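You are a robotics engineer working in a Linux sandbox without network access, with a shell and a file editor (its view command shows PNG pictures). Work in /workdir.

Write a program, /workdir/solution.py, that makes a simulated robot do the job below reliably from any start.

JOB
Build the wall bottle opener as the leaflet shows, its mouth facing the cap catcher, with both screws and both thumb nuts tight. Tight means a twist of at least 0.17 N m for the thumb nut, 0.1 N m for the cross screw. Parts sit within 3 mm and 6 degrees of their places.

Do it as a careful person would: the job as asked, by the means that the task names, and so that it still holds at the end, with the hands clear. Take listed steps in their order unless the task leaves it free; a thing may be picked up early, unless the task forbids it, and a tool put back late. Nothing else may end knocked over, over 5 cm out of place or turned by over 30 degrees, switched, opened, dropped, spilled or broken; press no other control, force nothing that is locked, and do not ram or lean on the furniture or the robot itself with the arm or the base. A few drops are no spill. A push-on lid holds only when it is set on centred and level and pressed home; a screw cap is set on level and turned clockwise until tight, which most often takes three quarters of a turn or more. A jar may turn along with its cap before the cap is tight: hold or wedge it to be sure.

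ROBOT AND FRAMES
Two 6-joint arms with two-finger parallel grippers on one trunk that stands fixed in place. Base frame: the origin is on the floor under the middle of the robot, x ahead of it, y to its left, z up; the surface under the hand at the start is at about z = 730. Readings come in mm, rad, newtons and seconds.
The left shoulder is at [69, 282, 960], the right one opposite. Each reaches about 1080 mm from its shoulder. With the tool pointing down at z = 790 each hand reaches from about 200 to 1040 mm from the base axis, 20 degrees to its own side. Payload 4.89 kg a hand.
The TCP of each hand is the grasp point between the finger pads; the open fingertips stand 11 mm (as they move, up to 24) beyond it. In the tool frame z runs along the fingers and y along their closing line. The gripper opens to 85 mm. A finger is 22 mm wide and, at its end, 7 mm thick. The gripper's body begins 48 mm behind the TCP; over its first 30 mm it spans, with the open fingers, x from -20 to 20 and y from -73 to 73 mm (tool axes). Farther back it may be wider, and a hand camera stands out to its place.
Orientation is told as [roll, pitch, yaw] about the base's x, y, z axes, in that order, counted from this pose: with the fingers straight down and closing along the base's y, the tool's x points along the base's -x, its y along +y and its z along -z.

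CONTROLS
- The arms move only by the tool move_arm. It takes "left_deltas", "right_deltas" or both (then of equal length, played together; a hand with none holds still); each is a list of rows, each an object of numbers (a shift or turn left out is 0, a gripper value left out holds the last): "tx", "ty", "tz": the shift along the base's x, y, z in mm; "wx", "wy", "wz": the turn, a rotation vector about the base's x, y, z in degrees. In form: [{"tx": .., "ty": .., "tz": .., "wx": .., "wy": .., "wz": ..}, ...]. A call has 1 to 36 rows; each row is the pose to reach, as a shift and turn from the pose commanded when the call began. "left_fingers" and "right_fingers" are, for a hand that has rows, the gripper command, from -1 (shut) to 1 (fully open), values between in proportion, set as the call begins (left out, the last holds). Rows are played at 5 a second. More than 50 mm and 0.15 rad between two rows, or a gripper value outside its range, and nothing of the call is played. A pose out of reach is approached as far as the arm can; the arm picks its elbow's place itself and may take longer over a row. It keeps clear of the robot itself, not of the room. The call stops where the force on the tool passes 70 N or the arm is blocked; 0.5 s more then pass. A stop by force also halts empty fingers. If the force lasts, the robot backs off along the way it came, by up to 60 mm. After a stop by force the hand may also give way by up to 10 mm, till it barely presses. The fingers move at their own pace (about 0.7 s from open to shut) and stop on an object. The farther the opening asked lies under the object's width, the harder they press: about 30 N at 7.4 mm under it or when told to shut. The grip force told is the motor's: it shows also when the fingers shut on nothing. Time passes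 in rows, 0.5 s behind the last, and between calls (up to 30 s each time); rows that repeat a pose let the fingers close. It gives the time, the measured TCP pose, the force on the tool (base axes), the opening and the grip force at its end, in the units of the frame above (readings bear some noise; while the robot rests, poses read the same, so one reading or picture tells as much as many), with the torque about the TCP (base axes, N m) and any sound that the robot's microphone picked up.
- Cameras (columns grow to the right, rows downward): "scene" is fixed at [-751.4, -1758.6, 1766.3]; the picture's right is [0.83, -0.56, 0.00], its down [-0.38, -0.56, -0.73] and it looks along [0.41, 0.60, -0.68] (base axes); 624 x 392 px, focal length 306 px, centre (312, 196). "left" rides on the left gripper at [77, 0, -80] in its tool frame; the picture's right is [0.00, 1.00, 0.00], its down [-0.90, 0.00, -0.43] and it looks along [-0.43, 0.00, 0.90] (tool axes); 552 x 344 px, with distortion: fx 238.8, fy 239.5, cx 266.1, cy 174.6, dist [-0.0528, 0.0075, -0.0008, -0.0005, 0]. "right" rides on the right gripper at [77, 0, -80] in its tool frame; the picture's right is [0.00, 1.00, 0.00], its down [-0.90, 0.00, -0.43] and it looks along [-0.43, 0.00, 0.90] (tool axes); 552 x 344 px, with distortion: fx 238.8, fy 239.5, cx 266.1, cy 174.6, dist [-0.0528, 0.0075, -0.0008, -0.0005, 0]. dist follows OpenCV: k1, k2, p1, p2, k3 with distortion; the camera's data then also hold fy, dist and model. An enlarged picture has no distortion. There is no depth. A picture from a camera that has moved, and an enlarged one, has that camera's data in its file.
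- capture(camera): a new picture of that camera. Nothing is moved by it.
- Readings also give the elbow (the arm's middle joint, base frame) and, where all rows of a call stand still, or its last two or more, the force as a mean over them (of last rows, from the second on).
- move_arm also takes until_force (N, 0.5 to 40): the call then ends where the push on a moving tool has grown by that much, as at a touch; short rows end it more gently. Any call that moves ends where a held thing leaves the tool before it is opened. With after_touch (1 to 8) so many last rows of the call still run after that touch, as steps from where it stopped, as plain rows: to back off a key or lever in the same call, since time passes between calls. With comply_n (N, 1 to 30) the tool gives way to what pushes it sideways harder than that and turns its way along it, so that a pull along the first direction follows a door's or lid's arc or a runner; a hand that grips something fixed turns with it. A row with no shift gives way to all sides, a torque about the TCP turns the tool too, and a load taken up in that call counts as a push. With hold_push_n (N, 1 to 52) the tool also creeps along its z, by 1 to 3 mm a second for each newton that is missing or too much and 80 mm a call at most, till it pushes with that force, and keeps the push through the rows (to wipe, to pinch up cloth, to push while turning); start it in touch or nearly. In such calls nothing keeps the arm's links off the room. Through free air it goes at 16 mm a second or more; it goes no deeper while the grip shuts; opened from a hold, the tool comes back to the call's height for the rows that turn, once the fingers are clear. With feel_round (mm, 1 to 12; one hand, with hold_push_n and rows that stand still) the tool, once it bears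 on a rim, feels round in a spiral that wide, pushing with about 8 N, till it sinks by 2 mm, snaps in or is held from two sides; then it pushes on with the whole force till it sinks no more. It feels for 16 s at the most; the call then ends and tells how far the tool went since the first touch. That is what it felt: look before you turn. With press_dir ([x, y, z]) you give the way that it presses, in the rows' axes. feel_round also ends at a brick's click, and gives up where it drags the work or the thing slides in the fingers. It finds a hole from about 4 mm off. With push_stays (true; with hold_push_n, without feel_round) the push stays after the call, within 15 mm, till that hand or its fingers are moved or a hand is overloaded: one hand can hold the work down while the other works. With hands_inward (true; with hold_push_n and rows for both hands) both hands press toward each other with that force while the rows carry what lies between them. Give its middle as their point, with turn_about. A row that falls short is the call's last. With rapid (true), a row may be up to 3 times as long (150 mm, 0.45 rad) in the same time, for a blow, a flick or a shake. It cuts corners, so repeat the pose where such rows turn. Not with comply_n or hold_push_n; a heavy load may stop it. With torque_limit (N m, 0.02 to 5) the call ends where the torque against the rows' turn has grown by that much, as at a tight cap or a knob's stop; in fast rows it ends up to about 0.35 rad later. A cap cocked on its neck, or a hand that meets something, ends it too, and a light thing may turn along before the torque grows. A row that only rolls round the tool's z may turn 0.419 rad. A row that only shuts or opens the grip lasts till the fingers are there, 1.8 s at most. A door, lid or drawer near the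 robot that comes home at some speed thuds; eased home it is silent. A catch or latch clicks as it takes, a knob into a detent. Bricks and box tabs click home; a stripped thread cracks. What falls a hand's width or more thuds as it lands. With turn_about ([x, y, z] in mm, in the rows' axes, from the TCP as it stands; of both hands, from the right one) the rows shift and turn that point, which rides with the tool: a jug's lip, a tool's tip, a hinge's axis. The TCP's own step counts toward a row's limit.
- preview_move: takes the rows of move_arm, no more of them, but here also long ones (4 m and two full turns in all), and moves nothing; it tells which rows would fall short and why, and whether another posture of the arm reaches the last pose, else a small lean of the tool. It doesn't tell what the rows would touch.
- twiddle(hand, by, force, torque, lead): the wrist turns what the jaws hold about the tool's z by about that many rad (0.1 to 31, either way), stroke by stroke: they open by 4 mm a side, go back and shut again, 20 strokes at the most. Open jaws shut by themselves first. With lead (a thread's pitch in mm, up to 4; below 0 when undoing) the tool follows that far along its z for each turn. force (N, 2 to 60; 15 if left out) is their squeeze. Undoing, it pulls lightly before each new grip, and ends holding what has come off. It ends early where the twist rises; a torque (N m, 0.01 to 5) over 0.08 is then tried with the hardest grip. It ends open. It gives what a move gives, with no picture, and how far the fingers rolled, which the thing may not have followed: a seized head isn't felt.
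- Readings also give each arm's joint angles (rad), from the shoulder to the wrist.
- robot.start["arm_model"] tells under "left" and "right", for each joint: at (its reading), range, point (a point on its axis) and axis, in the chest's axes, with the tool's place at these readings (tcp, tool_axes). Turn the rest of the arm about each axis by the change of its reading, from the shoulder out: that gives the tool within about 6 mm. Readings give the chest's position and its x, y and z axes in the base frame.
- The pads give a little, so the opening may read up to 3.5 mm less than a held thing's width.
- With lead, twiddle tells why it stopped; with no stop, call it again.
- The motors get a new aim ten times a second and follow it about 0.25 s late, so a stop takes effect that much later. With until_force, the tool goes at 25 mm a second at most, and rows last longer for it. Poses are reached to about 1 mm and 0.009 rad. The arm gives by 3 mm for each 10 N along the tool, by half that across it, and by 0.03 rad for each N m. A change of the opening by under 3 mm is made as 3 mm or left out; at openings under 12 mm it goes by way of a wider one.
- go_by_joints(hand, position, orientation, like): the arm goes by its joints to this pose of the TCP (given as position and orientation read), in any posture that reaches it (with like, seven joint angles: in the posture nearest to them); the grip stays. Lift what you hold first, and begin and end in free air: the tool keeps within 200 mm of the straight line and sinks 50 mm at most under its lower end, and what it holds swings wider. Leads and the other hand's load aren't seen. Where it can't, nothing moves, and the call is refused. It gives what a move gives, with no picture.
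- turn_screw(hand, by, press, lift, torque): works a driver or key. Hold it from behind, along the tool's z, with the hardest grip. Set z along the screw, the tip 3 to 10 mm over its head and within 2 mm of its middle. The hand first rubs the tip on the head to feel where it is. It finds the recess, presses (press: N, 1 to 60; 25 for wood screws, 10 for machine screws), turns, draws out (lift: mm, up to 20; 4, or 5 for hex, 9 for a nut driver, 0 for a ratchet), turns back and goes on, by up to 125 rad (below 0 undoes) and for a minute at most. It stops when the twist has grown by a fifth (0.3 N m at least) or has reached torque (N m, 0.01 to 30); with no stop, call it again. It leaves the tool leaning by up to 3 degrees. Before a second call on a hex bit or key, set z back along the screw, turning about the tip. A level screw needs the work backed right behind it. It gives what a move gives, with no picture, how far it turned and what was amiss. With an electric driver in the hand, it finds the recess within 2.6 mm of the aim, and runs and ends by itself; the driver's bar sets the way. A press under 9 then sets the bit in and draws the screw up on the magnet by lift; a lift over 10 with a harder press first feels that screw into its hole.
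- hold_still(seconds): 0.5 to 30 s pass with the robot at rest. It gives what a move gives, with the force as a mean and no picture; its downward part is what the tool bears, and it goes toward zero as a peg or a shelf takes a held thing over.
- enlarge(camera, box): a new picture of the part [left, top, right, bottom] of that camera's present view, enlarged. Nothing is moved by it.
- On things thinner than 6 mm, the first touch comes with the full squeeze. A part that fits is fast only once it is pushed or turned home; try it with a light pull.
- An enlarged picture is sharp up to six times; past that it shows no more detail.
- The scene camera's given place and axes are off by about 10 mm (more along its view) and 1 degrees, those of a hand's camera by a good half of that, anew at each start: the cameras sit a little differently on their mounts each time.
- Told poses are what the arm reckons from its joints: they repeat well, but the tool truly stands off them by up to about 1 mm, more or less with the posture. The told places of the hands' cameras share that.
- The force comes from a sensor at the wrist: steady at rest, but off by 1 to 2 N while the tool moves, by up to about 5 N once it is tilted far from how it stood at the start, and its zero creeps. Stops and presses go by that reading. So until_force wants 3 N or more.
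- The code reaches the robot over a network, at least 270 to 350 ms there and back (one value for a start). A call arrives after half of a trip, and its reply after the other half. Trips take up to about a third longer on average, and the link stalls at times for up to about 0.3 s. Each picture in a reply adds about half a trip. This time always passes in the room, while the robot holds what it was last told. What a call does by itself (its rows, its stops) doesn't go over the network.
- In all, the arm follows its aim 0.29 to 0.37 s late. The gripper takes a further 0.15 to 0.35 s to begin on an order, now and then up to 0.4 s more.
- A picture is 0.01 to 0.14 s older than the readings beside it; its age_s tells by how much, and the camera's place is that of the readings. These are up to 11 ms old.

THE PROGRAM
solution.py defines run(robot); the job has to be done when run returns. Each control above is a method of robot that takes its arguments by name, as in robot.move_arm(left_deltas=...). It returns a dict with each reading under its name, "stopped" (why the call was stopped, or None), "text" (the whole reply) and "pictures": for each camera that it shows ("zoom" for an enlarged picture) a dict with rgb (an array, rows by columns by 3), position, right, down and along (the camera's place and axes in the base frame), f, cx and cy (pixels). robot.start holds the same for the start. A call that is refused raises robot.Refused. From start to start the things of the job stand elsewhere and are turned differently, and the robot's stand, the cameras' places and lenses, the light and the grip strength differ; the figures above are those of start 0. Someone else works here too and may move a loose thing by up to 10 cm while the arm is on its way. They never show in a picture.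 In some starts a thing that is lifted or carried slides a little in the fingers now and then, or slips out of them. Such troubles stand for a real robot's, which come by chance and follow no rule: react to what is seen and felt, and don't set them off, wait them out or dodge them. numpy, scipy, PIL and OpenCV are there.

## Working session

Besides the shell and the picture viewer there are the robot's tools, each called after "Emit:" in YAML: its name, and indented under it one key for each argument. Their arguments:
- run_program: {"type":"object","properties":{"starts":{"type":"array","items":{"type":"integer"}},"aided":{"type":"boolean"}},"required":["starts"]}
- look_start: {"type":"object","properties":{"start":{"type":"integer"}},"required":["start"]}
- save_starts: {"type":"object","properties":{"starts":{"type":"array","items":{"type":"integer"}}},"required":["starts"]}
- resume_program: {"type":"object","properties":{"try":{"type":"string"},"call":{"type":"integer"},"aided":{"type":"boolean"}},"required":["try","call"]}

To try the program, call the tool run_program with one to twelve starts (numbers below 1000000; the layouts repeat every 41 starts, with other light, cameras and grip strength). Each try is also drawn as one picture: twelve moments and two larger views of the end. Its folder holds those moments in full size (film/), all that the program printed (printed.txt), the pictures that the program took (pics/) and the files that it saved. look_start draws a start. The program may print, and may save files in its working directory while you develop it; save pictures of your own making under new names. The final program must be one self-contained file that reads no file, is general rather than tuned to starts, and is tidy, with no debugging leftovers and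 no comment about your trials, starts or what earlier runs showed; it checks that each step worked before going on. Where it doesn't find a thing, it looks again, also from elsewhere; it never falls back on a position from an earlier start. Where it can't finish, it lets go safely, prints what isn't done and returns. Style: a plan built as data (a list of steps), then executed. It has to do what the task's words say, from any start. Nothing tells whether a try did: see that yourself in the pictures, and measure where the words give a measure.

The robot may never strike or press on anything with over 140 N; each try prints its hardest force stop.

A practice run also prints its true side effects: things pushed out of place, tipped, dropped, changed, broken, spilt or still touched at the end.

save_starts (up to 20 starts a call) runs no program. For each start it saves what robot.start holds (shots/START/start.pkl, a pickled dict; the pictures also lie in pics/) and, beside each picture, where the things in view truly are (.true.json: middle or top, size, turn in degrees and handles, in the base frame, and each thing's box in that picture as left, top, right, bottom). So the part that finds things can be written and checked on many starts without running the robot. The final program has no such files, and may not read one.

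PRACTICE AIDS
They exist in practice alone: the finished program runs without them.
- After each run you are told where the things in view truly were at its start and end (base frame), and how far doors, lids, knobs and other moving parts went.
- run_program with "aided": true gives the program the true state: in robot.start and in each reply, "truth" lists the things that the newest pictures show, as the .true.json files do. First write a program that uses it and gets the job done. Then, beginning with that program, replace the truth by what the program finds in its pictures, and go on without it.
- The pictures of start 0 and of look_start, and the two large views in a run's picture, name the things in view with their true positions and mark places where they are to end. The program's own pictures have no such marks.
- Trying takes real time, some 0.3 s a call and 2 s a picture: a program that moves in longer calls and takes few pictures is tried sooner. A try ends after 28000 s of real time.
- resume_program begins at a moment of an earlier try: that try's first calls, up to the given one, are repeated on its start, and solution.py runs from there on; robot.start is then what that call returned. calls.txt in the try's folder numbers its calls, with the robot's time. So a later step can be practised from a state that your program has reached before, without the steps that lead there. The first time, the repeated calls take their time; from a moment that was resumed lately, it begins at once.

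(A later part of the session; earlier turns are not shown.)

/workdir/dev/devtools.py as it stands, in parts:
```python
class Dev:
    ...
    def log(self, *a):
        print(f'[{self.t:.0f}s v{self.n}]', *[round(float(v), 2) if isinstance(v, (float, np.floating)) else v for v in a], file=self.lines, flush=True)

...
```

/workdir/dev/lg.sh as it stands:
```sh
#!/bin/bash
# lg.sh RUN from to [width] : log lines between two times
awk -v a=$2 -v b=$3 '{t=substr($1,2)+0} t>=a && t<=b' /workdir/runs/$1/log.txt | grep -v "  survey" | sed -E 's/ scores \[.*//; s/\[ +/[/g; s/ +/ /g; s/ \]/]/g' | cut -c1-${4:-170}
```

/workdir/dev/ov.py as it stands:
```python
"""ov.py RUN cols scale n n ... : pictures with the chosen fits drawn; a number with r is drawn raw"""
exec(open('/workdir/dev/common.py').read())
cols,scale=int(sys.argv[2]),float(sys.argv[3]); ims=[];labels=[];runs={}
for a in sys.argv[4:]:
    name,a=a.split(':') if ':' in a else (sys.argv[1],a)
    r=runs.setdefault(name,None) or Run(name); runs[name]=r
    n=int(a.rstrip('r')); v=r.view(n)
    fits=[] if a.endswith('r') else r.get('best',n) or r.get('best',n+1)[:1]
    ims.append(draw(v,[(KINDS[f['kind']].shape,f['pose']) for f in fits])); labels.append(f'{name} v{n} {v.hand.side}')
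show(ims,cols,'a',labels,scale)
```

```bash
cd /workdir && dev/lg.sh 025_start121 200 1300 190 | grep -v -E "  board |last look" | head -110
```

```text
[201s v37] CALL right {} stopped in row 13 (right hand): the held thing left the tool; the commanded pose is now the measured one [] at [583.5 3.6 800.84]
[202s v37] SETBACK Setback('the screw slipped out of the fingers') lose:205 < play:198 < follow:212 < cross:1332 < travel:1299 < lay:1666 < fetch:1708 < pick:2023 < set_screw:2081
[202s v37] STEP set the first screw in its hole cpu 30
[224s v41] recognised screw left support 0.65 fill 0.47 at [579. 1. 741.] err [-1.2 -1.1 3.] yaw 6 tilt 175/0
[224s v41] leg screw right grip 24 stop at [560. 127. 740.] lean 25
[243s v42] grasp screw right opening 10.9 of 5.6 force [-0.01 -1.3 0.91]
[245s v42] SETBACK Setback('the fingers missed the screw') grasp:1608 < take:1588 < fetch:1705 < pick:2023 < set_screw:2081
[245s v42] STEP set the first screw in its hole cpu 35
[260s v44] recognised screw left support 0.58 fill 0.44 at [579. 1. 738.] err [-0. -1.4 -0.4] yaw 22 tilt 180/0
[260s v44] leg screw left grip 25 stop at [553. 120. 740.] lean 30
[272s v45] grasp screw left opening 10.4 of 5.6 force [-0.57 2.24 -0.15]
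[274s v45] SETBACK Setback('the fingers missed the screw') grasp:1608 < take:1588 < fetch:1705 < pick:2023 < set_screw:2081
[274s v45] STEP set the first screw in its hole cpu 39
[284s v47] recognised screw left support 0.6 fill 0.48 at [580. 1. 736.] err [1.4 -0.2 -1.6] yaw 18 tilt 22/0
[284s v47] leg screw right grip 1 last lean 8
[304s v48] grasp screw right opening 10.4 of 10.9 force [-0.02 -0.85 0.41]
[306s v48] weight screw [-0.43 0.22 0.28]
[308s v49] load screw support 0.61 145 slid [-0.39 -0.08 -0.13] [-0. -0.17 0.01] err [-0.4 -0.3 -0.8] yaw 16 tilt 22/0
[315s v50] board backboard support 0.92 612 moved [0.05 -0.33 0.18] err [0.1 0.1 0.] yaw 1 tilt 0/0
[315s v51] load screw support 0.61 145 slid [-0.27 0.06 -0.2] [-0.03 -0.73 -0.] err [0.6 0.2 -1.4] yaw -165 tilt 1/22
[318s v52] board backboard support 0.91 423 moved [0.19 0.07 0.25] err [0.3 0.2 0.3] yaw 1 tilt 0/0
[318s v53] load screw support 0.69 146 slid [0.23 0.18 0.05] [-0.01 0.04 -0.03] err [0.3 0.4 -1.3] yaw 155 tilt 0/21
[322s v53] lower screw at [0.09 -0.45 3.14] force [0.1 -1.2 0.5]
[330s v53] lower screw at [-0.15 0.44 -1.06] force [0.1 -2. 1.2]
[350s v55] board backboard support 0.71 547 moved [-0.14 0.55 -0.65] err [0.1 0.8 -0.4] yaw 0 tilt 0/0
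[350s v55] confirm screw support 0.49 140 off [-0.54 -0.13 -2.94] [0.23 -1.13 -0.] err [1.1 1. -9.4] yaw -144 tilt 1/31
[350s v55] STEP set the second screw in its hole cpu 45
[363s v57] recognised backboard left support 0.94 fill 0.56 at [830. 94. 771.] err [0.1 0.6 0.] yaw 0 tilt 0/0
[363s v57] shove backboard left 0.0 [918.89 149.98 755.8] [-21.94 6.9 -0.]
[392s v59] recognised backboard left support 0.96 fill 0.58 at [819. 94. 771.] err [0.2 -0.3 0.] yaw 0 tilt 0/0
[403s v61] recognised screw left support 0.61 fill 0.59 at [683. 82. 734.] err [-0.5 0.9 0.4] yaw 44 tilt 74/74
[403s v61] leg screw left grip 1 last lean 60
[417s v62] grasp screw left opening 10.4 of 10.9 force [-0.01 0.9 1.5]
[419s v62] weight screw [0.65 -0.45 0.6]
[421s v63] load screw support 0.64 145 slid [0.11 -0.11 0.02] [0.03 0.43 0.01] err [-0.2 1.8 0.] yaw 52 tilt 75/74
[430s v64] board backboard support 0.89 724 moved [0.07 0.3 -0.32] err [0.3 0. -0.3] yaw 0 tilt 0/0
[430s v65] load screw support 0.81 145 slid [0.03 -0.1 -0.] [0.17 0.37 -0.03] err [0.8 0.7 1.] yaw 35 tilt 1/1
[433s v66] board backboard support 0.91 501 moved [-0.3 -0.03 0.29] err [-0. -0. -0.] yaw 0 tilt 0/0
[433s v67] load screw support 0.71 145 slid [0.01 0.17 -0.03] [-0.04 0.25 -0.01] err [-0. 0.4 0.9] yaw -8 tilt 1/1
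[438s v67] lower screw at [0.01 -0.56 6.13] force [-0.4 1.7 0.6]
[446s v67] lower screw at [-0.38 -0.78 6.03] force [-1. 1.7 0.8]
[454s v67] lower screw at [-0.06 -0.68 5.93] force [-0.7 1.8 0.3]
[462s v67] lower screw at [-0.02 -0.46 0.06] force [-1.1 1.8 -0.3]
[473s v69] board backboard support 0.8 560 moved [-1.13 -0.55 -0.05] err [-0.1 0.4 -0.1] yaw -0 tilt 0/0
[473s v69] confirm screw support 0.65 294 off [0.16 -0.48 3.15] [-2.52 -0.93 0.] err [0. 0.4 -3.] yaw -63 tilt 3/0
[473s v69] STEP drive the first screw tight cpu 57
[481s v71] recognised screwdriver left support 0.65 fill 0.69 at [811. 417. 744.] err [-2.5 0.6 -1.2] yaw 0 tilt 87/0
[481s v71] leg screwdriver left grip 0 stop at [622. 60. 739.] lean 3
[493s v72] grasp screwdriver left opening 27.2 of 27 force [-0.69 0.48 0.18]
[495s v72] weight screwdriver [0.16 0.12 0.28]
[496s v73] load screwdriver support 0.65 408 slid [0.36 0.08 -0.] [0. 0.04 0.17] err [-0.7 -0.2 -1.7] yaw -0 tilt 87/1
[499s v73] CALL left {} stopped in row 7 (left hand): the held thing left the tool; the commanded pose is now the measured one [] at [722.09 319.02 865.02]
[501s v73] SETBACK Setback('the screwdriver slipped out of the fingers') lose:205 < play:198 < follow:212 < cross:1332 < travel:1299 < lay:1666 < fetch:1708 < take_driver:2096 < drive_screw:
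[501s v73] STEP drive the first screw tight cpu 60
[520s v77] recognised screwdriver left support 0.65 fill 0.7 at [776. 328. 744.] err [-3.6 0.7 5.8] yaw 0 tilt 87/173
[520s v77] leg screwdriver left grip 0 stop at [622. 60. 739.] lean 3
[531s v78] grasp screwdriver left opening 27.2 of 27 force [-0.82 0.18 -0.06]
[533s v78] weight screwdriver [0.41 -0.15 1.25]
[535s v79] load screwdriver support 0.64 406 slid [0.14 0.02 -0.] [-0. 0.2 0.23] err [-4.7 -0.3 6.] yaw -0 tilt 87/173
[538s v79] CALL left {} stopped in row 8 (left hand): the held thing left the tool; the commanded pose is now the measured one ['heard: thud'] at [659.09 214.02 864.92]
[540s v79] SETBACK Setback('the screwdriver slipped out of the fingers') lose:205 < play:198 < follow:212 < cross:1332 < travel:1299 < lay:1666 < fetch:1708 < take_driver:2096 < drive_screw:
[540s v79] STEP drive the first screw tight cpu 64
[558s v83] recognised screwdriver left support 0.65 fill 0.72 at [728. 300. 744.] err [-1.8 1.4 -1.2] yaw 1 tilt 87/22
[558s v83] leg screwdriver left grip 0 stop at [622. 60. 739.] lean 3
[570s v84] grasp screwdriver left opening 27.2 of 27 force [-0.4 0.78 0.5]
[572s v84] weight screwdriver [0.15 -0.15 2.12]
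[574s v85] load screwdriver support 0.68 370 slid [-0.12 -0.32 0.17] [-0. 0.05 -0.04] err [-1.8 1.2 -1.4] yaw 2 tilt 87/22
[594s v87] recognised screwdriver left support 0.72 fill 0.8 at [519. 60. 744.] err [-1.7 0.9 -1.4] yaw 1 tilt 87/22
[594s v87] leg screwdriver right grip 0 last lean 3
[615s v88] grasp screwdriver right opening 27.2 of 27 force [0.02 -0.3 0.72]
[617s v88] weight screwdriver [0.23 -0.61 2.04]
[619s v89] load screwdriver support 0.7 439 slid [-0.26 -0.35 -0.09] [-0. -0.37 0.32] err [-1.9 0.9 -1.1] yaw 1 tilt 88/21
[628s v90] side look screwdriver support 0.71 399 moved [0.35 2.1 -1.97] err [1.5 4.6 -1.6] yaw 1 tilt 44/46
[632s v91] hand-over screwdriver support 0.7 350 moved [-0.2 -0.43 0.31] err [1.3 4.2 -1.3] yaw 1 tilt 44/46
[637s v91] grasp screwdriver left opening 31.6 of 32.6 force [0.56 2.65 1.33]
[648s v92] board backboard support 0.82 647 moved [-0.5 -0.44 0.08] err [0. 0.6 -0.] yaw -0 tilt 0/0
[654s v95] tip support 0.79 0.88 held [2.54 0.3 183.84] rough [2.58 0.31 183.24] was [0.7 -0. 183.89]
[729s v95] turn_screw tip [-0.79 0.07 19.58] held [2.54 0.3 183.84] None | turned: 0.541
[735s v96] board backboard support 0.9 647 moved [0.08 0.06 0.11] err [0.1 0.7 0.1] yaw -0 tilt 0/0
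[735s v99] tip support 0.78 0.91 held [5.72 1.22 183.86] rough [5.71 1.22 183.36] was [2.54 0.3 183.84]
[804s v99] turn_screw tip [1.18 6.23 13.59] held [5.72 1.22 183.86] 'the bit has found no recess' | turned: 0.0
[807s v100] board backboard support 0.91 645 moved [-0.09 -0.32 -0.21] err [0. 0.4 -0.1] yaw -0 tilt 0/0
[807s v103] tip support 0.78 0.9 held [6.47 0.94 183.98] rough [6.45 0.96 183.27] was [5.72 1.22 183.86]
[826s v104] side look screwdriver support 0.73 470 moved [-1.29 0.7 2.88] err [-3.7 4.8 1.3] yaw -2 tilt 46/45
[832s v105] hand-over screwdriver support 0.66 392 moved [1.25 -1.14 -0.77] err [-2.5 3.7 0.5] yaw -1 tilt 45/45
[836s v105] grasp screwdriver right opening 27.5 of 27 force [1.15 -2.25 -0.83]
[850s v106] side look screwdriver support 0.7 397 moved [-0.8 0.45 -1.94] err [-1.9 4.5 -0.7] yaw -3 tilt 45/45
[855s v107] hand-over screwdriver support 0.66 399 moved [-0.05 0.99 -0.83] err [-2. 5.5 -1.5] yaw -2 tilt 44/45
[860s v107] grasp screwdriver left opening 34.0 of 32.6 force [1.99 2.01 0.61]
[870s v107] CALL left {} stopped in row 7 (left hand): the held thing left the tool; the commanded pose is now the measured one ['heard: thud'] at [713.99 131.92 994.62]
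[872s v107] SETBACK Setback('the screwdriver slipped out of the fingers') lose:205 < play:198 < follow:212 < cross:1332 < travel:1299 < poise:2154 < drive_screw:2171
[872s v107] STEP drive the first screw tight cpu 75
[890s v111] recognised screwdriver left support 0.61 fill 0.71 at [640. 146. 744.] err [2.5 3.2 -1.2] yaw 3 tilt 87/65
[890s v111] leg screwdriver right grip 1 last lean 3
[911s v112] grasp screwdriver right opening 27.5 of 27 force [0.34 -0.52 0.43]
[913s v112] weight screwdriver [-0.26 -0.31 1.85]
[914s v113] load screwdriver support 0.81 303 slid [-5.02 -0.46 7.82] [-0.23 -44.03 0.67] err [0. 8.8 -8.5] yaw 3 tilt 43/65
[914s v113] SETBACK Setback('the hands cannot pass the screwdriver') hold_out:1761 < hand_over:1766 < take_driver:2096 < drive_screw:2168
[914s v113] STEP drive the first screw tight cpu 80
[940s v115] recognised screwdriver left support 0.49 fill 0.7 at [515. 51. 744.] err [3.9 -1.8 1.8] yaw 3 tilt 87/101
[940s v115] leg screwdriver right grip 1 last lean 3
[960s v116] grasp screwdriver right opening 24.5 of 27 force [0.79 -0.82 0.51]
[962s v116] weight screwdriver [-0.46 -0.12 1.15]
[964s v117] load screwdriver support 0.76 259 slid [0.19 -0.21 -0.34] [0. 1.3 0.09] err [4.6 -0.8 2.3] yaw 3 tilt 89/101
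[973s v118] side look screwdriver support 0.8 390 moved [-2.43 0.95 -1.25] err [2.1 2.7 3.] yaw 7 tilt 43/95
[978s v119] hand-over screwdriver support 0.45 395 moved [0.67 0.2 -0.23] err [2.7 2.9 2.8] yaw 6 tilt 43/95
[982s v119] grasp screwdriver left opening 30.4 of 32.6 force [1.63 1.46 0.85]
[994s v120] board backboard support 0.9 643 moved [0.16 -0.5 0.2] err [0.3 0.7 0.1] yaw -0 tilt 0/0
[999s v123] tip support 0.74 0.83 held [6.34 -4.68 186.67] rough [6.27 -4.6 186.16] was [0.07 -0. 185.14]
[1079s v123] turn_screw tip [-1.96 0.82 18.59] held [6.34 -4.68 186.67] None | turned: 0.541
```

```bash
cd /workdir && dev/lg.sh 025_start121 1080 1480 190 | grep -v -E "side look|hand-over" | head -60; for r in runs/025*; do grep -h "confirm screw" $r/log.txt | sed -E 's/\[ +/[/g; s/ +/ /g' | cut -c1-130 | sed "s/^/${r:14} /"; done
```

```text
[1085s v124] board backboard support 0.91 644 moved [-0.26 -0.17 -0.04] err [-0. 0.5 0.1] yaw -0 tilt 0/0
[1087s v127] tip support 0.75 0.89 held [8.11 -3.76 184.62] rough [8.08 -3.75 184.58] was [6.34 -4.68 186.67]
[1114s v129] grasp screwdriver right opening 28.1 of 27 force [1.42 -3.14 -0.58]
[1138s v131] grasp screwdriver left opening 33.7 of 32.6 force [2.64 0.89 0.52]
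[1149s v132] board backboard support 0.91 636 moved [0.13 0.15 0.08] err [0.1 0.7 0.1] yaw -0 tilt 0/0
[1155s v135] tip support 0.71 0.81 held [0.24 -1.28 183.89] rough [0.34 -1.25 183.92] was [0.44 0. 183.69]
[1224s v135] turn_screw tip [-4.02 0.21 15.01] held [0.24 -1.28 183.89] 'the bit has found no recess' | turned: 0.0
[1227s v136] board backboard support 0.92 638 moved [-0.26 -0.05 -0.17] err [-0.1 0.6 -0.] yaw -0 tilt 0/0
[1227s v139] tip support 0.7 0.81 held [2.83 -0.81 183.64] rough [2.82 -0.81 183.68] was [0.24 -1.28 183.89]
[1295s v139] turn_screw tip [-2.26 3.26 20.92] held [2.83 -0.81 183.64] None | turned: 0.541
[1320s v141] grasp screwdriver right opening 27.2 of 27 force [1.45 -2.38 -0.3]
[1353s v143] recognised screwdriver left support 0.68 fill 0.74 at [533. 222. 744.] err [0.1 1.1 -1.2] yaw -0 tilt 87/0
[1364s v145] board backboard support 0.74 527 moved [0.42 -0.17 0.33] err [0.3 0.5 0.3] yaw -0 tilt 0/0
[1364s v145] confirm screw support 0.37 307 off [-0.22 0.29 10.26] [0.5 0.21 0.] err [1. 2.3 4.4] yaw 154 tilt 1/39
[1364s v145] SETBACK Setback('the screw is not in its place') confirm:2045 < drive_screw:2187
[1364s v145] STEP set the first screw in its hole cpu 95
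[1374s v147] recognised screw left support 0.87 fill 0.33 at [785. 161. 751.] err [-0.1 -5.2 -2.8] yaw 167 tilt 172/39
[1374s v147] leg screw NONE
[1374s v147] shove screw left 4.36 [775.16 131.2 778.14] [-8.06 44.27 -0.]
[1395s v149] recognised screw left support 0.84 fill 0.24 at [784. 178. 756.] err [-0.6 0.9 -0.3] yaw -43 tilt 75/74
[1395s v149] leg screw left grip 36 stop at [555. -165. 732.] lean 2
[1400s v150] last look screw support 0.85 208 moved [0.38 -0.37 0.01] err [-0.3 0.5 -0.3] yaw -44 tilt 75/74
[1407s v150] grasp screw left opening 4.4 of 15.7 force [-0.47 1.36 3.32]
[1409s v150] SETBACK Setback('the fingers missed the screw') grasp:1608 < take:1588 < fetch:1705 < pick:2023 < set_screw:2081
[1409s v150] STEP set the first screw in its hole cpu 101
[1419s v152] recognised screw left support 0.64 fill 0.3 at [785. 175. 759.] err [-0.4 3. 3.9] yaw 53 tilt 180/60
[1419s v152] leg screw left grip 24 stop at [580. -7. 740.] lean 30
[1424s v153] last look screw support 0.69 229 moved [-0.69 0.47 0.01] err [-1.1 3.5 3.9] yaw 53 tilt 180/60
[1433s v153] grasp screw left opening 0.0 of 5.6 force [-1.12 0.21 3.61]
[1435s v153] SETBACK Setback('the fingers missed the screw') grasp:1608 < take:1588 < fetch:1705 < pick:2023 < set_screw:2081
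[1435s v153] STEP set the first screw in its hole cpu 105
[1445s v155] recognised screw left support 0.78 fill 0.44 at [783. 173. 762.] err [-2.5 2.8 8.] yaw -141 tilt 169/35
[1445s v155] leg screw left grip 24 stop at [580. -7. 740.] lean 41
[1451s v156] last look screw support 0.46 229 moved [1.06 -0.45 0.01] err [-1.5 2.3 8.] yaw -142 tilt 169/35
[1458s v156] grasp screw left opening 0.0 of 5.6 force [-0.02 -1.09 2.37]
[1460s v156] SETBACK Setback('the fingers missed the screw') grasp:1608 < take:1588 < fetch:1705 < pick:2023 < set_screw:2081
[1460s v156] STEP set the first screw in its hole cpu 108
[1469s v158] recognised screw left support 0.68 fill 0.41 at [784. 172. 761.] err [-1.8 2.1 6.9] yaw -46 tilt 179/35
[1469s v158] leg screw right grip 22 stop at [580. 7. 740.] lean 45
100 [254s v47] confirm screw support 0.62 281 off [0.86 -0.68 5.92] [-6.18 -1.93 0. ] err [1.4 0.2 -0.5] yaw 127 tilt 6/0
100 [391s v64] confirm screw support 0.59 278 off [1.09 -0.31 5.25] [-2.21 -9.75 0. ] err [1.3 -0.5 -1. ] yaw 6 tilt 10/0
103 [262s v47] confirm screw support 0.51 294 off [0.76 -0.96 8.14] [-6.86 -5.77 0. ] err [0.5 -0.4 1.6] yaw 151 tilt 9/0
103 [669s v93] confirm screw support 0.64 289 off [-0.74 -0.73 7.47] [-7.02 4.73 0. ] err [-1.1 0.4 1. ] yaw -153 tilt 8/0
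105 [284s v51] confirm screw support 0.6 300 off [-0.15 0.2 6.73] [-1.69 6.3 -0. ] err [0.2 -0.1 1. ] yaw -2 tilt 7/0
105 [386s v69] confirm screw support 0.56 307 off [1.03 0.61 4.96] [3.72 -8.6 -0. ] err [0.5 1. -0.6] yaw 39 tilt 9/0
112 [290s v47] confirm screw support 0.56 284 off [-0.51 -0.41 4.44] [-1.58 7.83 -0. ] err [-0.2 -0.4 -2. ] yaw -15 tilt 8/0
112 [388s v63] confirm screw support 0.6 287 off [0.67 0.04 4.3 ] [3.18 -7.41 0. ] err [0.8 0.1 -1.9] yaw -125 tilt 8/0
121 [350s v55] confirm screw support 0.49 140 off [-0.54 -0.13 -2.94] [0.23 -1.13 -0. ] err [1.1 1. -9.4] yaw -144 tilt 1/31
121 [473s v69] confirm screw support 0.65 294 off [0.16 -0.48 3.15] [-2.52 -0.93 0. ] err [0. 0.4 -3. ] yaw -63 tilt 3/0
121 [1364s v145] confirm screw support 0.37 307 off [-0.22 0.29 10.26] [0.5 0.21 0. ] err [1. 2.3 4.4] yaw 154 tilt 1/39
55 [289s v47] confirm screw support 0.53 310 off [1.26 0.3 4.29] [2.97 -10.31 0. ] err [1.8 -0.1 -1.4] yaw -63 tilt 11/0
55 [446s v65] confirm screw support 0.66 308 off [0.5 0.11 2.41] [2.39 -1.58 0. ] err [1.3 -0.1 -3.6] yaw 158 tilt 3/0
66 [295s v51] confirm screw support 0.54 308 off [0.15 -0.17 2.44] [1.46 -1.53 0. ] err [0.6 -0.4 -3. ] yaw -49 tilt 2/0
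66 [403s v65] confirm screw support 0.58 307 off [-0.2 -0.93 5.36] [-8.64 0.18 0. ] err [0.4 -0.7 0.3] yaw -36 tilt 9/0
83 [254s v47] confirm screw support 0.53 290 off [0.75 -1.08 5.92] [-6.92 0.36 -0. ] err [0.7 -0.6 0.6] yaw 102 tilt 7/0
83 [349s v61] confirm screw support 0.59 276 off [-0.63 -0.75 6.73] [-6.98 7.38 -0. ] err [-1.1 -0.4 1.1] yaw -121 tilt 10/0
84 [302s v50] confirm screw support 0.58 311 off [-0.15 0.45 4.53] [3.36 0.1 -0. ] err [-1.8 -0.5 -1. ] yaw -17 tilt 3/0
84 [395s v64] confirm screw support 0.58 298 off [0.41 0.04 2.74] [1.53 -2.19 -0. ] err [-0.4 -0. -3.3] yaw 142 tilt 3/0
86 [315s v50] confirm screw support 0.56 278 off [1.03 0.02 5.33] [-0.61 -0.8 -0. ] err [-0.4 1.1 -0.6] yaw 129 tilt 1/0
86 [406s v64] confirm screw support 0.58 289 off [1.06 0.35 5.2 ] [1.05 -8.91 0. ] err [-0.1 1.4 -0.8] yaw -9 tilt 9/0
94 [217s v43] confirm screw support 0.59 300 off [0.55 -0.16 6.47] [-5.17 -2.74 -0. ] err [0.2 0.6 1.4] yaw 30 tilt 6/0
94 [314s v57] confirm screw support 0.53 308 off [0.53 -0.53 7.85] [-6.32 -2.23 -0. ] err [-0.2 -0. 2.2] yaw -132 tilt 7/0
98 [290s v51] confirm screw support 0.56 285 off [0.81 0.04 5.84] [-1.41 1.28 -0. ] err [0.4 0.4 0.5] yaw 95 tilt 2/0
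98 [385s v65] confirm screw support 0.59 277 off [0.65 -0.39 6.4 ] [-4.76 -8.68 -0. ] err [0.4 0.1 1.1] yaw -56 tilt 10/0
```

```bash
cd /workdir && for k in opener "screw " screwdriver "side panel" "bottom panel" slat "thumb nut"; do echo "$k:" $(grep -h "weight $k" runs/025*/log.txt | sed -E 's/.*\[ *([-0-9.]+) +([-0-9.]+) +([-0-9.]+) *\]/\3/' | sort -n | awk '{a[NR]=$1} END{print a[1],a[int(NR/2)],a[NR-2],a[NR-1],a[NR], "n",NR}'); done; grep -E "twiddle|confirm thumb|nut at|SETBACK" runs/025_start94/log.txt | sed -E 's/\[ +/[/g; s/ +/ /g' | cut -c1-190; python3 dev/ov.py 025_start121 3 0.75 54 55 144 145 157 158
```

```text
opener: 2.55 2.74 3.09 3.74 4.37 n 13
screw : -0.39 0.34 0.91 1.05 1.12 n 53
screwdriver: 0.28 1.18 1.85 2.04 2.12 n 34
side panel: 0.44 0.81 1.21 1.32 1.53 n 21
bottom panel: 0. 0.51 0.66 0.75 0.86 n 10
slat: 0.04 0.62 1.09 1.26 1.35 n 22
thumb nut: -0.24 0.64 1.18 1.21 1.46 n 28
[1234s v167] nut at [-0.08 0.05 5.11] held [-0.66 0.49 28.06] 0.98
[1300s v167] twiddle 37.2 None | fingers rolled: 18.326 strokes: 7
[1364s v167] twiddle 37.2 None | fingers rolled: 15.708 strokes: 6
[1387s v167] twiddle 36.4 'the twist at the wrist rose to the torque asked for' | fingers rolled: 0.454 strokes: 2
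[1406s v169] confirm thumb nut support 0.66 430 off [0.14 0.08 0.69] [0.07 -0.75 0. ] err [0.5 -0.1 0.6] yaw -76 tilt 1/0
[1451s v177] nut at [-0.08 0.35 5.4 ] held [0.33 0.47 28.76] 0.3
[1519s v177] twiddle 37.2 None | fingers rolled: 18.326 strokes: 7
[1584s v177] twiddle 36.4 None | fingers rolled: 15.708 strokes: 6
[1606s v177] twiddle 36.4 'the twist at the wrist rose to the torque asked for' | fingers rolled: 0.332 strokes: 2
[1619s v179] confirm thumb nut support 0.61 421 off [-0.07 0.21 2.2 ] [1.8 -2.53 0. ] err [-0.1 0.5 1.5] yaw 17 tilt 3/0
[1619s v179] SETBACK Setback('the thumb nut is not tight') fit_nut:2232
[1633s v181] confirm thumb nut support 0.59 424 off [0.02 0.31 1.97] [2.6 -2.53 -0. ] err [-0.2 0.5 1.2] yaw 17 tilt 4/0
[1664s v182] twiddle 37.5 'the twist at the wrist rose to the torque asked for' | fingers rolled: 0.0 strokes: 2
[1682s v184] confirm thumb nut support 0.64 423 off [0.01 0.24 2.03] [2.23 -2.87 -0. ] err [-0.1 0.4 1.4] yaw 29 tilt 4/0
[1682s v184] SETBACK Setback('the thumb nut is not tight') fit_nut:2232
[1696s v186] confirm thumb nut support 0.6 423 off [0.02 0.22 1.94] [2.13 -2.83 -0. ] err [-0.1 0.2 1.4] yaw 29 tilt 4/0
[1728s v187] twiddle 36.4 'the twist at the wrist rose to the torque asked for' | fingers rolled: 0.0 strokes: 2
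[1746s v189] confirm thumb nut support 0.61 423 off [-0.02 0.19 2.13] [2.43 -2.39 -0. ] err [-0.1 0.3 2.1] yaw 31 tilt 3/0
[1746s v189] SETBACK Setback('the thumb nut is not tight') fit_nut:2232
[1760s v191] confirm thumb nut support 0.62 426 off [-0.05 0.19 2.07] [2.22 -2.25 -0. ] err [-0.1 0.7 1.3] yaw 31 tilt 3/0
[1791s v192] twiddle 37.2 'the twist at the wrist rose to the torque asked for' | fingers rolled: 0.0 strokes: 2
[1809s v194] confirm thumb nut support 0.59 424 off [-0.05 0.18 2.05] [2.09 -2.39 -0. ] err [0. 0.7 1.7] yaw 33 tilt 3/0
[1809s v194] SETBACK Setback('the thumb nut is not tight') fit_nut:2232
[1823s v196] confirm thumb nut support 0.61 424 off [-0.05 0.32 2.09] [3.33 -2.42 -0. ] err [0.1 0.7 1.9] yaw 33 tilt 4/0
[1854s v197] twiddle 37.2 'the twist at the wrist rose to the torque asked for' | fingers rolled: 0.017 strokes: 2
[1873s v199] confirm thumb nut support 0.61 422 off [0.01 0.19 2.1 ] [1.97 -2.93 -0. ] err [0.3 0. 1.3] yaw 33 tilt 4/0
[1873s v199] SETBACK Setback('the thumb nut is not tight') fit_nut:2232
[1887s v201] confirm thumb nut support 0.61 423 off [0.01 0.32 1.99] [2.96 -2.89 -0. ] err [0.1 -0.1 1.3] yaw 33 tilt 4/0
[1918s v202] twiddle 37.2 'the twist at the wrist rose to the torque asked for' | fingers rolled: 0.017 strokes: 2
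[1936s v204] confirm thumb nut support 0.59 427 off [0.21 0.08 0.82] [-0.39 -0.06 -0. ] err [0.4 0.2 0.3] yaw 34 tilt 0/0
```

View /workdir/pics/a.png

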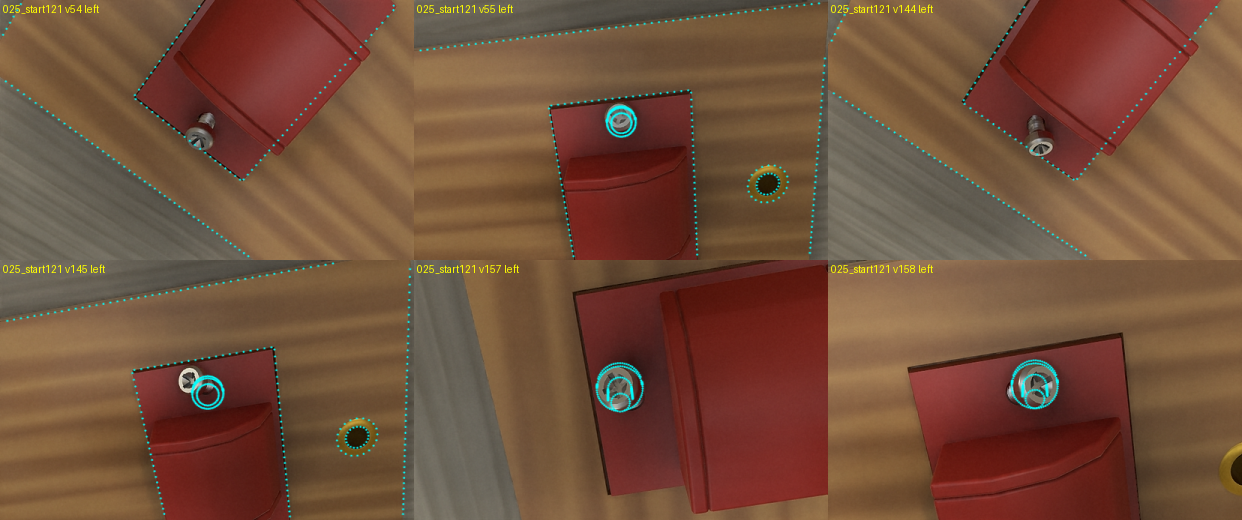

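```bash
cd /workdir && cat > dev/brief.sh <<'EOF'
#!/bin/bash
# one line a run: attempts per part
for r in /workdir/runs/$1; do echo "${r##*start}:" $(sed -E 's/\[ +/[/g; s/ +/ /g' $r/log.txt | awk '
/STEP/{printf "|%s ", substr($4,1,2) substr($6,1,1)}
/ leg /{printf ($0~/stop at/)?"L":($0~/NONE/)?"?":($0~/BLOCKED/)?"B":""}
/ shove /{printf "S"}
/press_in/{printf "p"} / lower /{printf "w"} /turn_screw/{printf ($0~/turned: [01]\./)?"0":"t"} /twiddle/{printf "n"} /hand-over/{printf "h"}
/SETBACK/{printf ($0~/slipped/)?"(slip)":"(X)"} /SHORT/{printf "(short)"} /BUG/{printf "(BUG)"}' | sed -E 's/\|([a-z]+) /|\1:/g'); done
EOF
chmod +x dev/brief.sh; dev/brief.sh '025*'; grep -h "^\[.*lens" runs/025*/log.txt | awk '{printf "%s/%s ", $5,$6}'; echo; grep -h "recognised" runs/025*/log.txt | sed -E 's/\[ +/[/g; s/ +/ /g' | python3 -c "
import sys,re
import numpy as np
for l in sys.stdin:
    m=re.search(r'recognised (.*) (left|right) support (\S+) fill (\S+) .* err \[(.*?)\] yaw (\S+) tilt (\d+)/(\d+)',l)
    if m and (np.linalg.norm(np.array(m[5].split(),float))>2.6 and m[1]!='screwdriver' or float(m[3])<0.5): print(l[:135])
" | head -30
```

```text
100: |lot:|seo:p|sef:Lw|ses:L(X)|ses:Lw|drf:httt|drs:ttt|pus:h|stf:p|sts:p|stb:pp|laf:w|las:(X)|las:ww|ruf:nnn|rus:nn
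103: |lot:|seo:p|sef:Lw|ses:SL(slip)|ses:L(slip)|ses:L(X)|ses:(X)|ses:Lw|drf:L(slip)|drf:httt|drs:ttt|pus:h|stf:pppp|sts:p|stb:pp|laf:ww|las:(X)|las:(slip)|las:ww|ruf:nnn|rus:Lnn
105: |lot:|seo:p|sef:Lw|ses:Lw|drf:Lhttt|drs:ttt|pus:h|stf:p|sts:p|stb:pp|laf:w|las:ww|ruf:nnn|rus:nn
112: |lot:|seo:p|sef:Lw|ses:L(slip)|ses:w|drf:Lhttt|drs:ttt(X)|drs:(X)|drs:(X)|drs:(X)|drs:(X)|drs:(X)|drs:(X)|drs:(X)|drs:(X)|drs:(X)|drs:(X)|drs:(X)
121: |lot:|seo:p|sef:L(slip)|sef:L(X)|sef:L(X)|sef:ww|ses:Swwww|drf:L(slip)|drf:L(slip)|drf:Lh00hh(slip)|drf:(X)|drf:h0hh00h(X)|sef:?SL(X)|sef:L(X)|sef:L(X)|sef:L(X)|sef:L(X)|sef:L(X)|sef:L(X)|sef:L(X)
55: |lot:|seo:p|sef:Lw|ses:LLw|drf:SShttt|drs:ttt|pus:h|stf:p|sts:p|stb:pppp|laf:ww|las:ww|ruf:Lnnn|rus:Lnnn
66: |lot:|seo:pppp|sef:Lw|ses:Lw|drf:Lh(slip)|drf:(X)|drf:httt0|drs:ttt|pus:h|stf:p(slip)|stf:p|sts:p|stb:pp|laf:w|las:w|ruf:nnn|rus:nn
83: |lot:|seo:p|sef:Lw|ses:Lw|drf:L(slip)|drf:Lhttt|drs:0ttt|pus:h|stf:pppp|sts:p|stb:pp|laf:www|las:(slip)|las:w|ruf:(slip)|ruf:nnn|rus:(slip)|rus:nnn
84: |lot:|seo:(X)|seo:p|sef:Lw|ses:Lw|drf:httt|drs:ttt|pus:h|stf:p|sts:ppp|stb:pp|laf:ww|las:w|ruf:Lnnn|rus:Lnnn
86: |lot:|seo:(X)|seo:p|sef:Lw|ses:Lw|drf:Lhttt|drs:ttt|pus:h|stf:p|sts:p|stb:pp|laf:ww|las:w|ruf:nnn|rus:nn
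94: |lot:|seo:p|sef:w|ses:Lw|drf:httt|drs:ttt|pus:h|stf:p|sts:p|stb:ppppp|laf:ww|las:Bww|ruf:nnn|rus:nnn(X)|rus:n(X)|rus:n(X)|rus:n(X)|rus:n(X)|rus:n
98: |lot:|seo:p|sef:Lw|ses:Lw|drf:Lhttt|drs:ttt|pus:hL|stf:p|sts:p|stb:pp|laf:ww|las:ww|ruf:nnn|rus:nn
0.97/1 0.99/1 0.98/2 0.98/2 0.92/1 0.98/1 0.97/2 0.98/1 0.97/1 0.99/1 0.98/1 0.96/1 0.96/5 0.98/1 0.97/1 0.98/1 0.92/1 0.97/1 0.95/1 0.98/1 0.98/3 0.98/1 0.98/20 0.98/1 
[222s v39] recognised screw right support 0.47 fill 0.54 at [538. -21. 734.] err [-0.2 -0.1 0.4] yaw -45 tilt 74/74 scores [-0.43 1.03 
[329s v57] recognised screw left support 0.44 fill 0.44 at [580. 140. 734.] err [-0.3 0.2 0.4] yaw 46 tilt 74/74 scores [0.99 0.99 0.8 
[1126s v137] recognised bottom panel right support 0.96 fill 0.79 at [623. -343. 758.] err [-0.4 -0.4 -3.6] yaw 0 tilt 0/0 scores [1.49
[434s v69] recognised screwdriver left support 0.49 fill 0.62 at [499. 320. 744.] err [-0.7 -1.3 -1.3] yaw 0 tilt 87/0 scores [1.02 1.0
[224s v41] recognised screw left support 0.65 fill 0.47 at [579. 1. 741.] err [-1.2 -1.1 3. ] yaw 6 tilt 175/0 scores [0.96 1. 0.79 0.9
[940s v115] recognised screwdriver left support 0.49 fill 0.7 at [515. 51. 744.] err [3.9 -1.8 1.8] yaw 3 tilt 87/101 scores [0.76 1.02
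[1374s v147] recognised screw left support 0.87 fill 0.33 at [785. 161. 751.] err [-0.1 -5.2 -2.8] yaw 167 tilt 172/39 scores [0.43 0.4
[1419s v152] recognised screw left support 0.64 fill 0.3 at [785. 175. 759.] err [-0.4 3. 3.9] yaw 53 tilt 180/60 scores [0.72 0.25 0.4
[1445s v155] recognised screw left support 0.78 fill 0.44 at [783. 173. 762.] err [-2.5 2.8 8. ] yaw -141 tilt 169/35 scores [0.97 0.54
[1469s v158] recognised screw left support 0.68 fill 0.41 at [784. 172. 761.] err [-1.8 2.1 6.9] yaw -46 tilt 179/35 scores [1.16 0.58 
[1508s v161] recognised screw left support 0.76 fill 0.17 at [790. 172. 760.] err [-0. 1.3 5.8] yaw -142 tilt 159/40 scores [0.68 0.35 
[1530s v164] recognised screw left support 0.69 fill 0.16 at [790. 172. 760.] err [-0.2 1.1 5.8] yaw -133 tilt 159/40 scores [1.2 0.57 
[1572s v167] recognised screw left support 0.7 fill 0.21 at [790. 172. 759.] err [0.5 1.4 4.5] yaw -157 tilt 169/41 scores [1.17 0.54 0
[1596s v170] recognised screw left support 0.67 fill 0.18 at [791. 171. 759.] err [0.6 1.3 4.5] yaw -163 tilt 169/42 scores [1.26 0.76 
[302s v53] recognised screw left support 0.49 fill 0.38 at [540. 140. 735.] err [0.1 -0.2 0.6] yaw 43 tilt 75/74 scores [1.01 0.99 0.99
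[234s v39] recognised screw left support 0.46 fill 0.39 at [538. 201. 734.] err [0.5 0.1 0.4] yaw 74 tilt 75/74 scores [0.82 1. 1. 0.82
```

```bash
cd /workdir && dev/lg.sh 025_start103 262 660 150 | grep -E "recog|leg|grasp|load|SETB|shove" | cut -c1-150; echo; dev/lg.sh 025_start100 254 360 150 | grep -E "recog|leg|grasp|load|SETB|shove"; echo; grep -B4 "cannot pass" runs/025_start66/log.txt | sed -E 's/\[ +/[/g; s/ +/ /g' | cut -c1-150;  grep -A9 "STEP put" runs/025_start98/log.txt | sed -E 's/\[ +/[/g; s/ +/ /g' | cut -c1-130
```

```text
[281s v49] recognised backboard right support 0.96 fill 0.61 at [789. -31. 771.] err [-0.7 0.5 -0.4] yaw -1 tilt 0/0
[281s v49] shove backboard left 0.0 [889.15 66.87 755.8] [-21.16 9.02 -0.]
[319s v51] recognised backboard right support 0.95 fill 0.58 at [781. -29. 771.] err [-0.8 0. 0.] yaw -1 tilt 0/0
[336s v53] recognised screw left support 0.68 fill 0.59 at [848. 151. 734.] err [-0.4 0.5 0.4] yaw -0 tilt 75/74
[336s v53] leg screw left grip 3 stop at [615. 155. 732.] lean 0
[350s v54] grasp screw left opening 10.8 of 10.9 force [0.08 0.19 0.26]
[354s v55] load screw support 0.85 176 slid [-0.18 -0.07 -0.09] [0.01 -0.17 -0.01] err [-0.5 0.4 0.5] yaw 13 tilt 74/74
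[376s v57] recognised screw left support 0.58 fill 0.52 at [620. 161. 734.] err [-0. 0.9 0.4] yaw 45 tilt 75/74
[376s v57] leg screw left grip 1 last lean 60
[389s v58] grasp screw left opening 10.5 of 10.9 force [0.91 -3.31 5.79]
[393s v59] load screw support 0.81 143 slid [0.24 0.2 0.09] [-0.01 0.68 -0.02] err [0.2 0.8 0.2] yaw 41 tilt 75/74
[400s v59] SETBACK Setback('the screw slipped out of the fingers') lose:205 < play:198 < follow:212 < cross:1332 < travel:1299 < sight:1906 < aim_at:1
[422s v63] recognised screw right support 0.74 fill 0.24 at [751. -5. 754.] err [-0.3 0.2 0.4] yaw 94 tilt 74/75
[422s v63] leg screw right grip 3 stop at [615. 155. 732.] lean 0
[438s v64] grasp screw right opening 10.5 of 10.9 force [0.4 0. -0.28]
[441s v65] load screw support 0.92 176 slid [0.19 -0.22 -0.06] [0.02 0.11 -0.07] err [-0.6 0.5 0.5] yaw 93 tilt 75/75
[447s v65] SETBACK Setback('the screw slipped out of the fingers') lose:205 < play:198 < follow:212 < cross:1332 < travel:1299 < lay:1666 < fetch:1708
[469s v69] recognised screw left support 0.73 fill 0.59 at [621. 154. 734.] err [-0.9 0.3 0.4] yaw -45 tilt 75/74
[469s v69] leg screw right grip 2 stop at [500. 147. 732.] lean 0
[489s v70] grasp screw right opening 10.5 of 10.9 force [0.42 0.38 -0.13]
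[493s v71] load screw support 0.65 131 slid [-0.27 0.14 -0.18] [-0.01 -0.77 -0.02] err [-1.3 -0.3 1.2] yaw -46 tilt 75/75
[518s v73] recognised screw left support 0.67 fill 0.68 at [500. 141. 734.] err [0. 0.5 0.4] yaw -44 tilt 74/74
[518s v73] leg screw left grip 1 last lean 60
[530s v74] grasp screw left opening 10.5 of 10.9 force [-1.63 3.84 -2.58]
[534s v75] load screw support 0.79 144 slid [0.58 -0.31 0.22] [0.12 0.83 0.01] err [-0.4 -0.9 0.3] yaw -47 tilt 75/74
[534s v75] SETBACK Setback('the screw sits badly in the fingers') pick:2027 < set_screw:2081
[556s v77] recognised screw left support 0.7 fill 0.54 at [620. 160. 734.] err [-0.2 -0.2 0.2] yaw -45 tilt 74/74
[556s v77] leg screw left grip 1 last lean 60
[569s v78] grasp screw left opening 10.5 of 10.9 force [-0.27 -0.85 6.34]
[572s v79] load screw support 0.69 143 slid [0.52 0.07 0.15] [-0.14 0.45 0.03] err [0.9 0.8 0.] yaw -48 tilt 75/74
[572s v79] SETBACK Setback('the screw sits badly in the fingers') pick:2027 < set_screw:2081
[592s v81] recognised screw left support 0.72 fill 0.54 at [619. 160. 734.] err [0.5 0.3 0.4] yaw -46 tilt 74/74
[592s v81] leg screw left grip 3 stop at [493. 140. 732.] lean 0
[604s v82] grasp screw left opening 10.5 of 10.9 force [-1. 0.24 0.58]
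[608s v83] load screw support 0.78 172 slid [-0.28 -0.14 -0.13] [0.01 -0.04 -0.03] err [0.2 0.4 -0.5] yaw -50 tilt 74/75
[627s v85] recognised screw left support 0.73 fill 0.53 at [500. 140. 734.] err [0.5 0.3 0.4] yaw -45 tilt 74/74
[627s v85] leg screw left grip 1 last lean 60
[640s v86] grasp screw left opening 10.5 of 10.9 force [-1.57 -0.81 6.4]
[643s v87] load screw support 0.73 145 slid [0.03 -0.11 0.04] [0.03 0.72 0.01] err [0.4 0.3 0.8] yaw -46 tilt 75/75
[651s v89] load screw support 0.74 146 slid [-0.02 0.08 0.02] [-0.06 0.56 0.01] err [0.3 0.6 0.1] yaw -20 tilt 1/1
[654s v91] load screw support 0.75 144 slid [0.01 -0.1 -0.03] [-0.03 0.17 0.02] err [0.7 0.9 1.2] yaw 33 tilt 0/2

[263s v49] recognised screw left support 0.68 fill 0.63 at [988. 65. 734.] err [-0.1 0.2 0.4] yaw 43 tilt 75/74
[263s v49] leg screw left grip 6 stop at [520. -7. 732.] lean 29
[274s v50] SETBACK Setback('the fingers met something above the screw') take:1586 < fetch:1705 < pick:2023 < set_screw:2081
[285s v52] recognised screw left support 0.73 fill 0.65 at [988. 65. 734.] err [-0.1 0.4 0.4] yaw 44 tilt 74/74
[285s v52] leg screw left grip 7 stop at [520. 7. 732.] lean 29
[300s v53] grasp screw left opening 10.4 of 10.9 force [2.05 2.02 0.81]
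[304s v54] load screw support 0.82 134 slid [0.29 0.09 0.14] [0.02 0.83 -0.04] err [0.1 0.3 0.4] yaw 46 tilt 75/74
[334s v56] recognised screw right support 0.51 fill 0.55 at [520. -1. 734.] err [-0.2 0.4 0.4] yaw 44 tilt 74/74
[334s v56] leg screw right grip 1 last lean 60
[348s v57] grasp screw right opening 10.4 of 10.9 force [-1.71 1.49 -5.38]
[351s v58] load screw support 0.72 146 slid [0.09 0.17 0.01] [0.03 0.09 -0.03] err [-0.1 0.6 -0.2] yaw 44 tilt 75/74

[540s v80] last look screwdriver support 0.57 531 moved [0.04 0.64 0.01] err [0.1 3.8 -2.6] yaw -1 tilt 79/9
[548s v80] grasp screwdriver right opening 27.8 of 27 force [0.58 0.65 -0.03]
[550s v80] weight screwdriver [-0.62 -0.23 0.39]
[552s v81] load screwdriver support 0.83 316 slid [-2.78 -0.77 4.12] [-0.09 -17.47 0.28] err [0.2 5.6 -7.7] yaw -1 tilt 62/9
[552s v81] SETBACK Setback('the hands cannot pass the screwdriver') hold_out:1761 < hand_over:1766 < take_driver:2096 < drive_screw:2168
[904s v99] STEP put the screwdriver back cpu 70
[918s v100] side look screwdriver support 0.67 436 moved [-2.89 -0.89 0.19] err [1. 1.2 1.9] yaw 5 tilt 38/80
[924s v101] hand-over screwdriver support 0.74 391 moved [2.38 1.06 0.89] err [3.3 2.3 2.8] yaw 5 tilt 38/80
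[928s v101] grasp screwdriver right opening 25.3 of 27 force [-1.13 -0.19 0.23]
[958s v103] recognised screwdriver right support 0.52 fill 0.58 at [780. -337. 745.] err [2.8 -4.3 3.3] yaw 4 tilt 88/101 scores [
[967s v105] recognised screwdriver right support 0.55 fill 0.54 at [780. -336. 744.] err [3. -2.7 1.6] yaw 3 tilt 89/101 scores [0
[967s v105] leg screwdriver right grip 17 stop at [572. 208. 739.] lean 1
[971s v106] last look screwdriver support 0.52 450 moved [0.39 1.13 0.01] err [3.4 -1.6 1.6] yaw 3 tilt 89/101
[981s v106] grasp screwdriver right opening 30.4 of 32.6 force [-0.93 -0.63 0.22]
[983s v106] weight screwdriver [-0.49 0.07 1.33]
```

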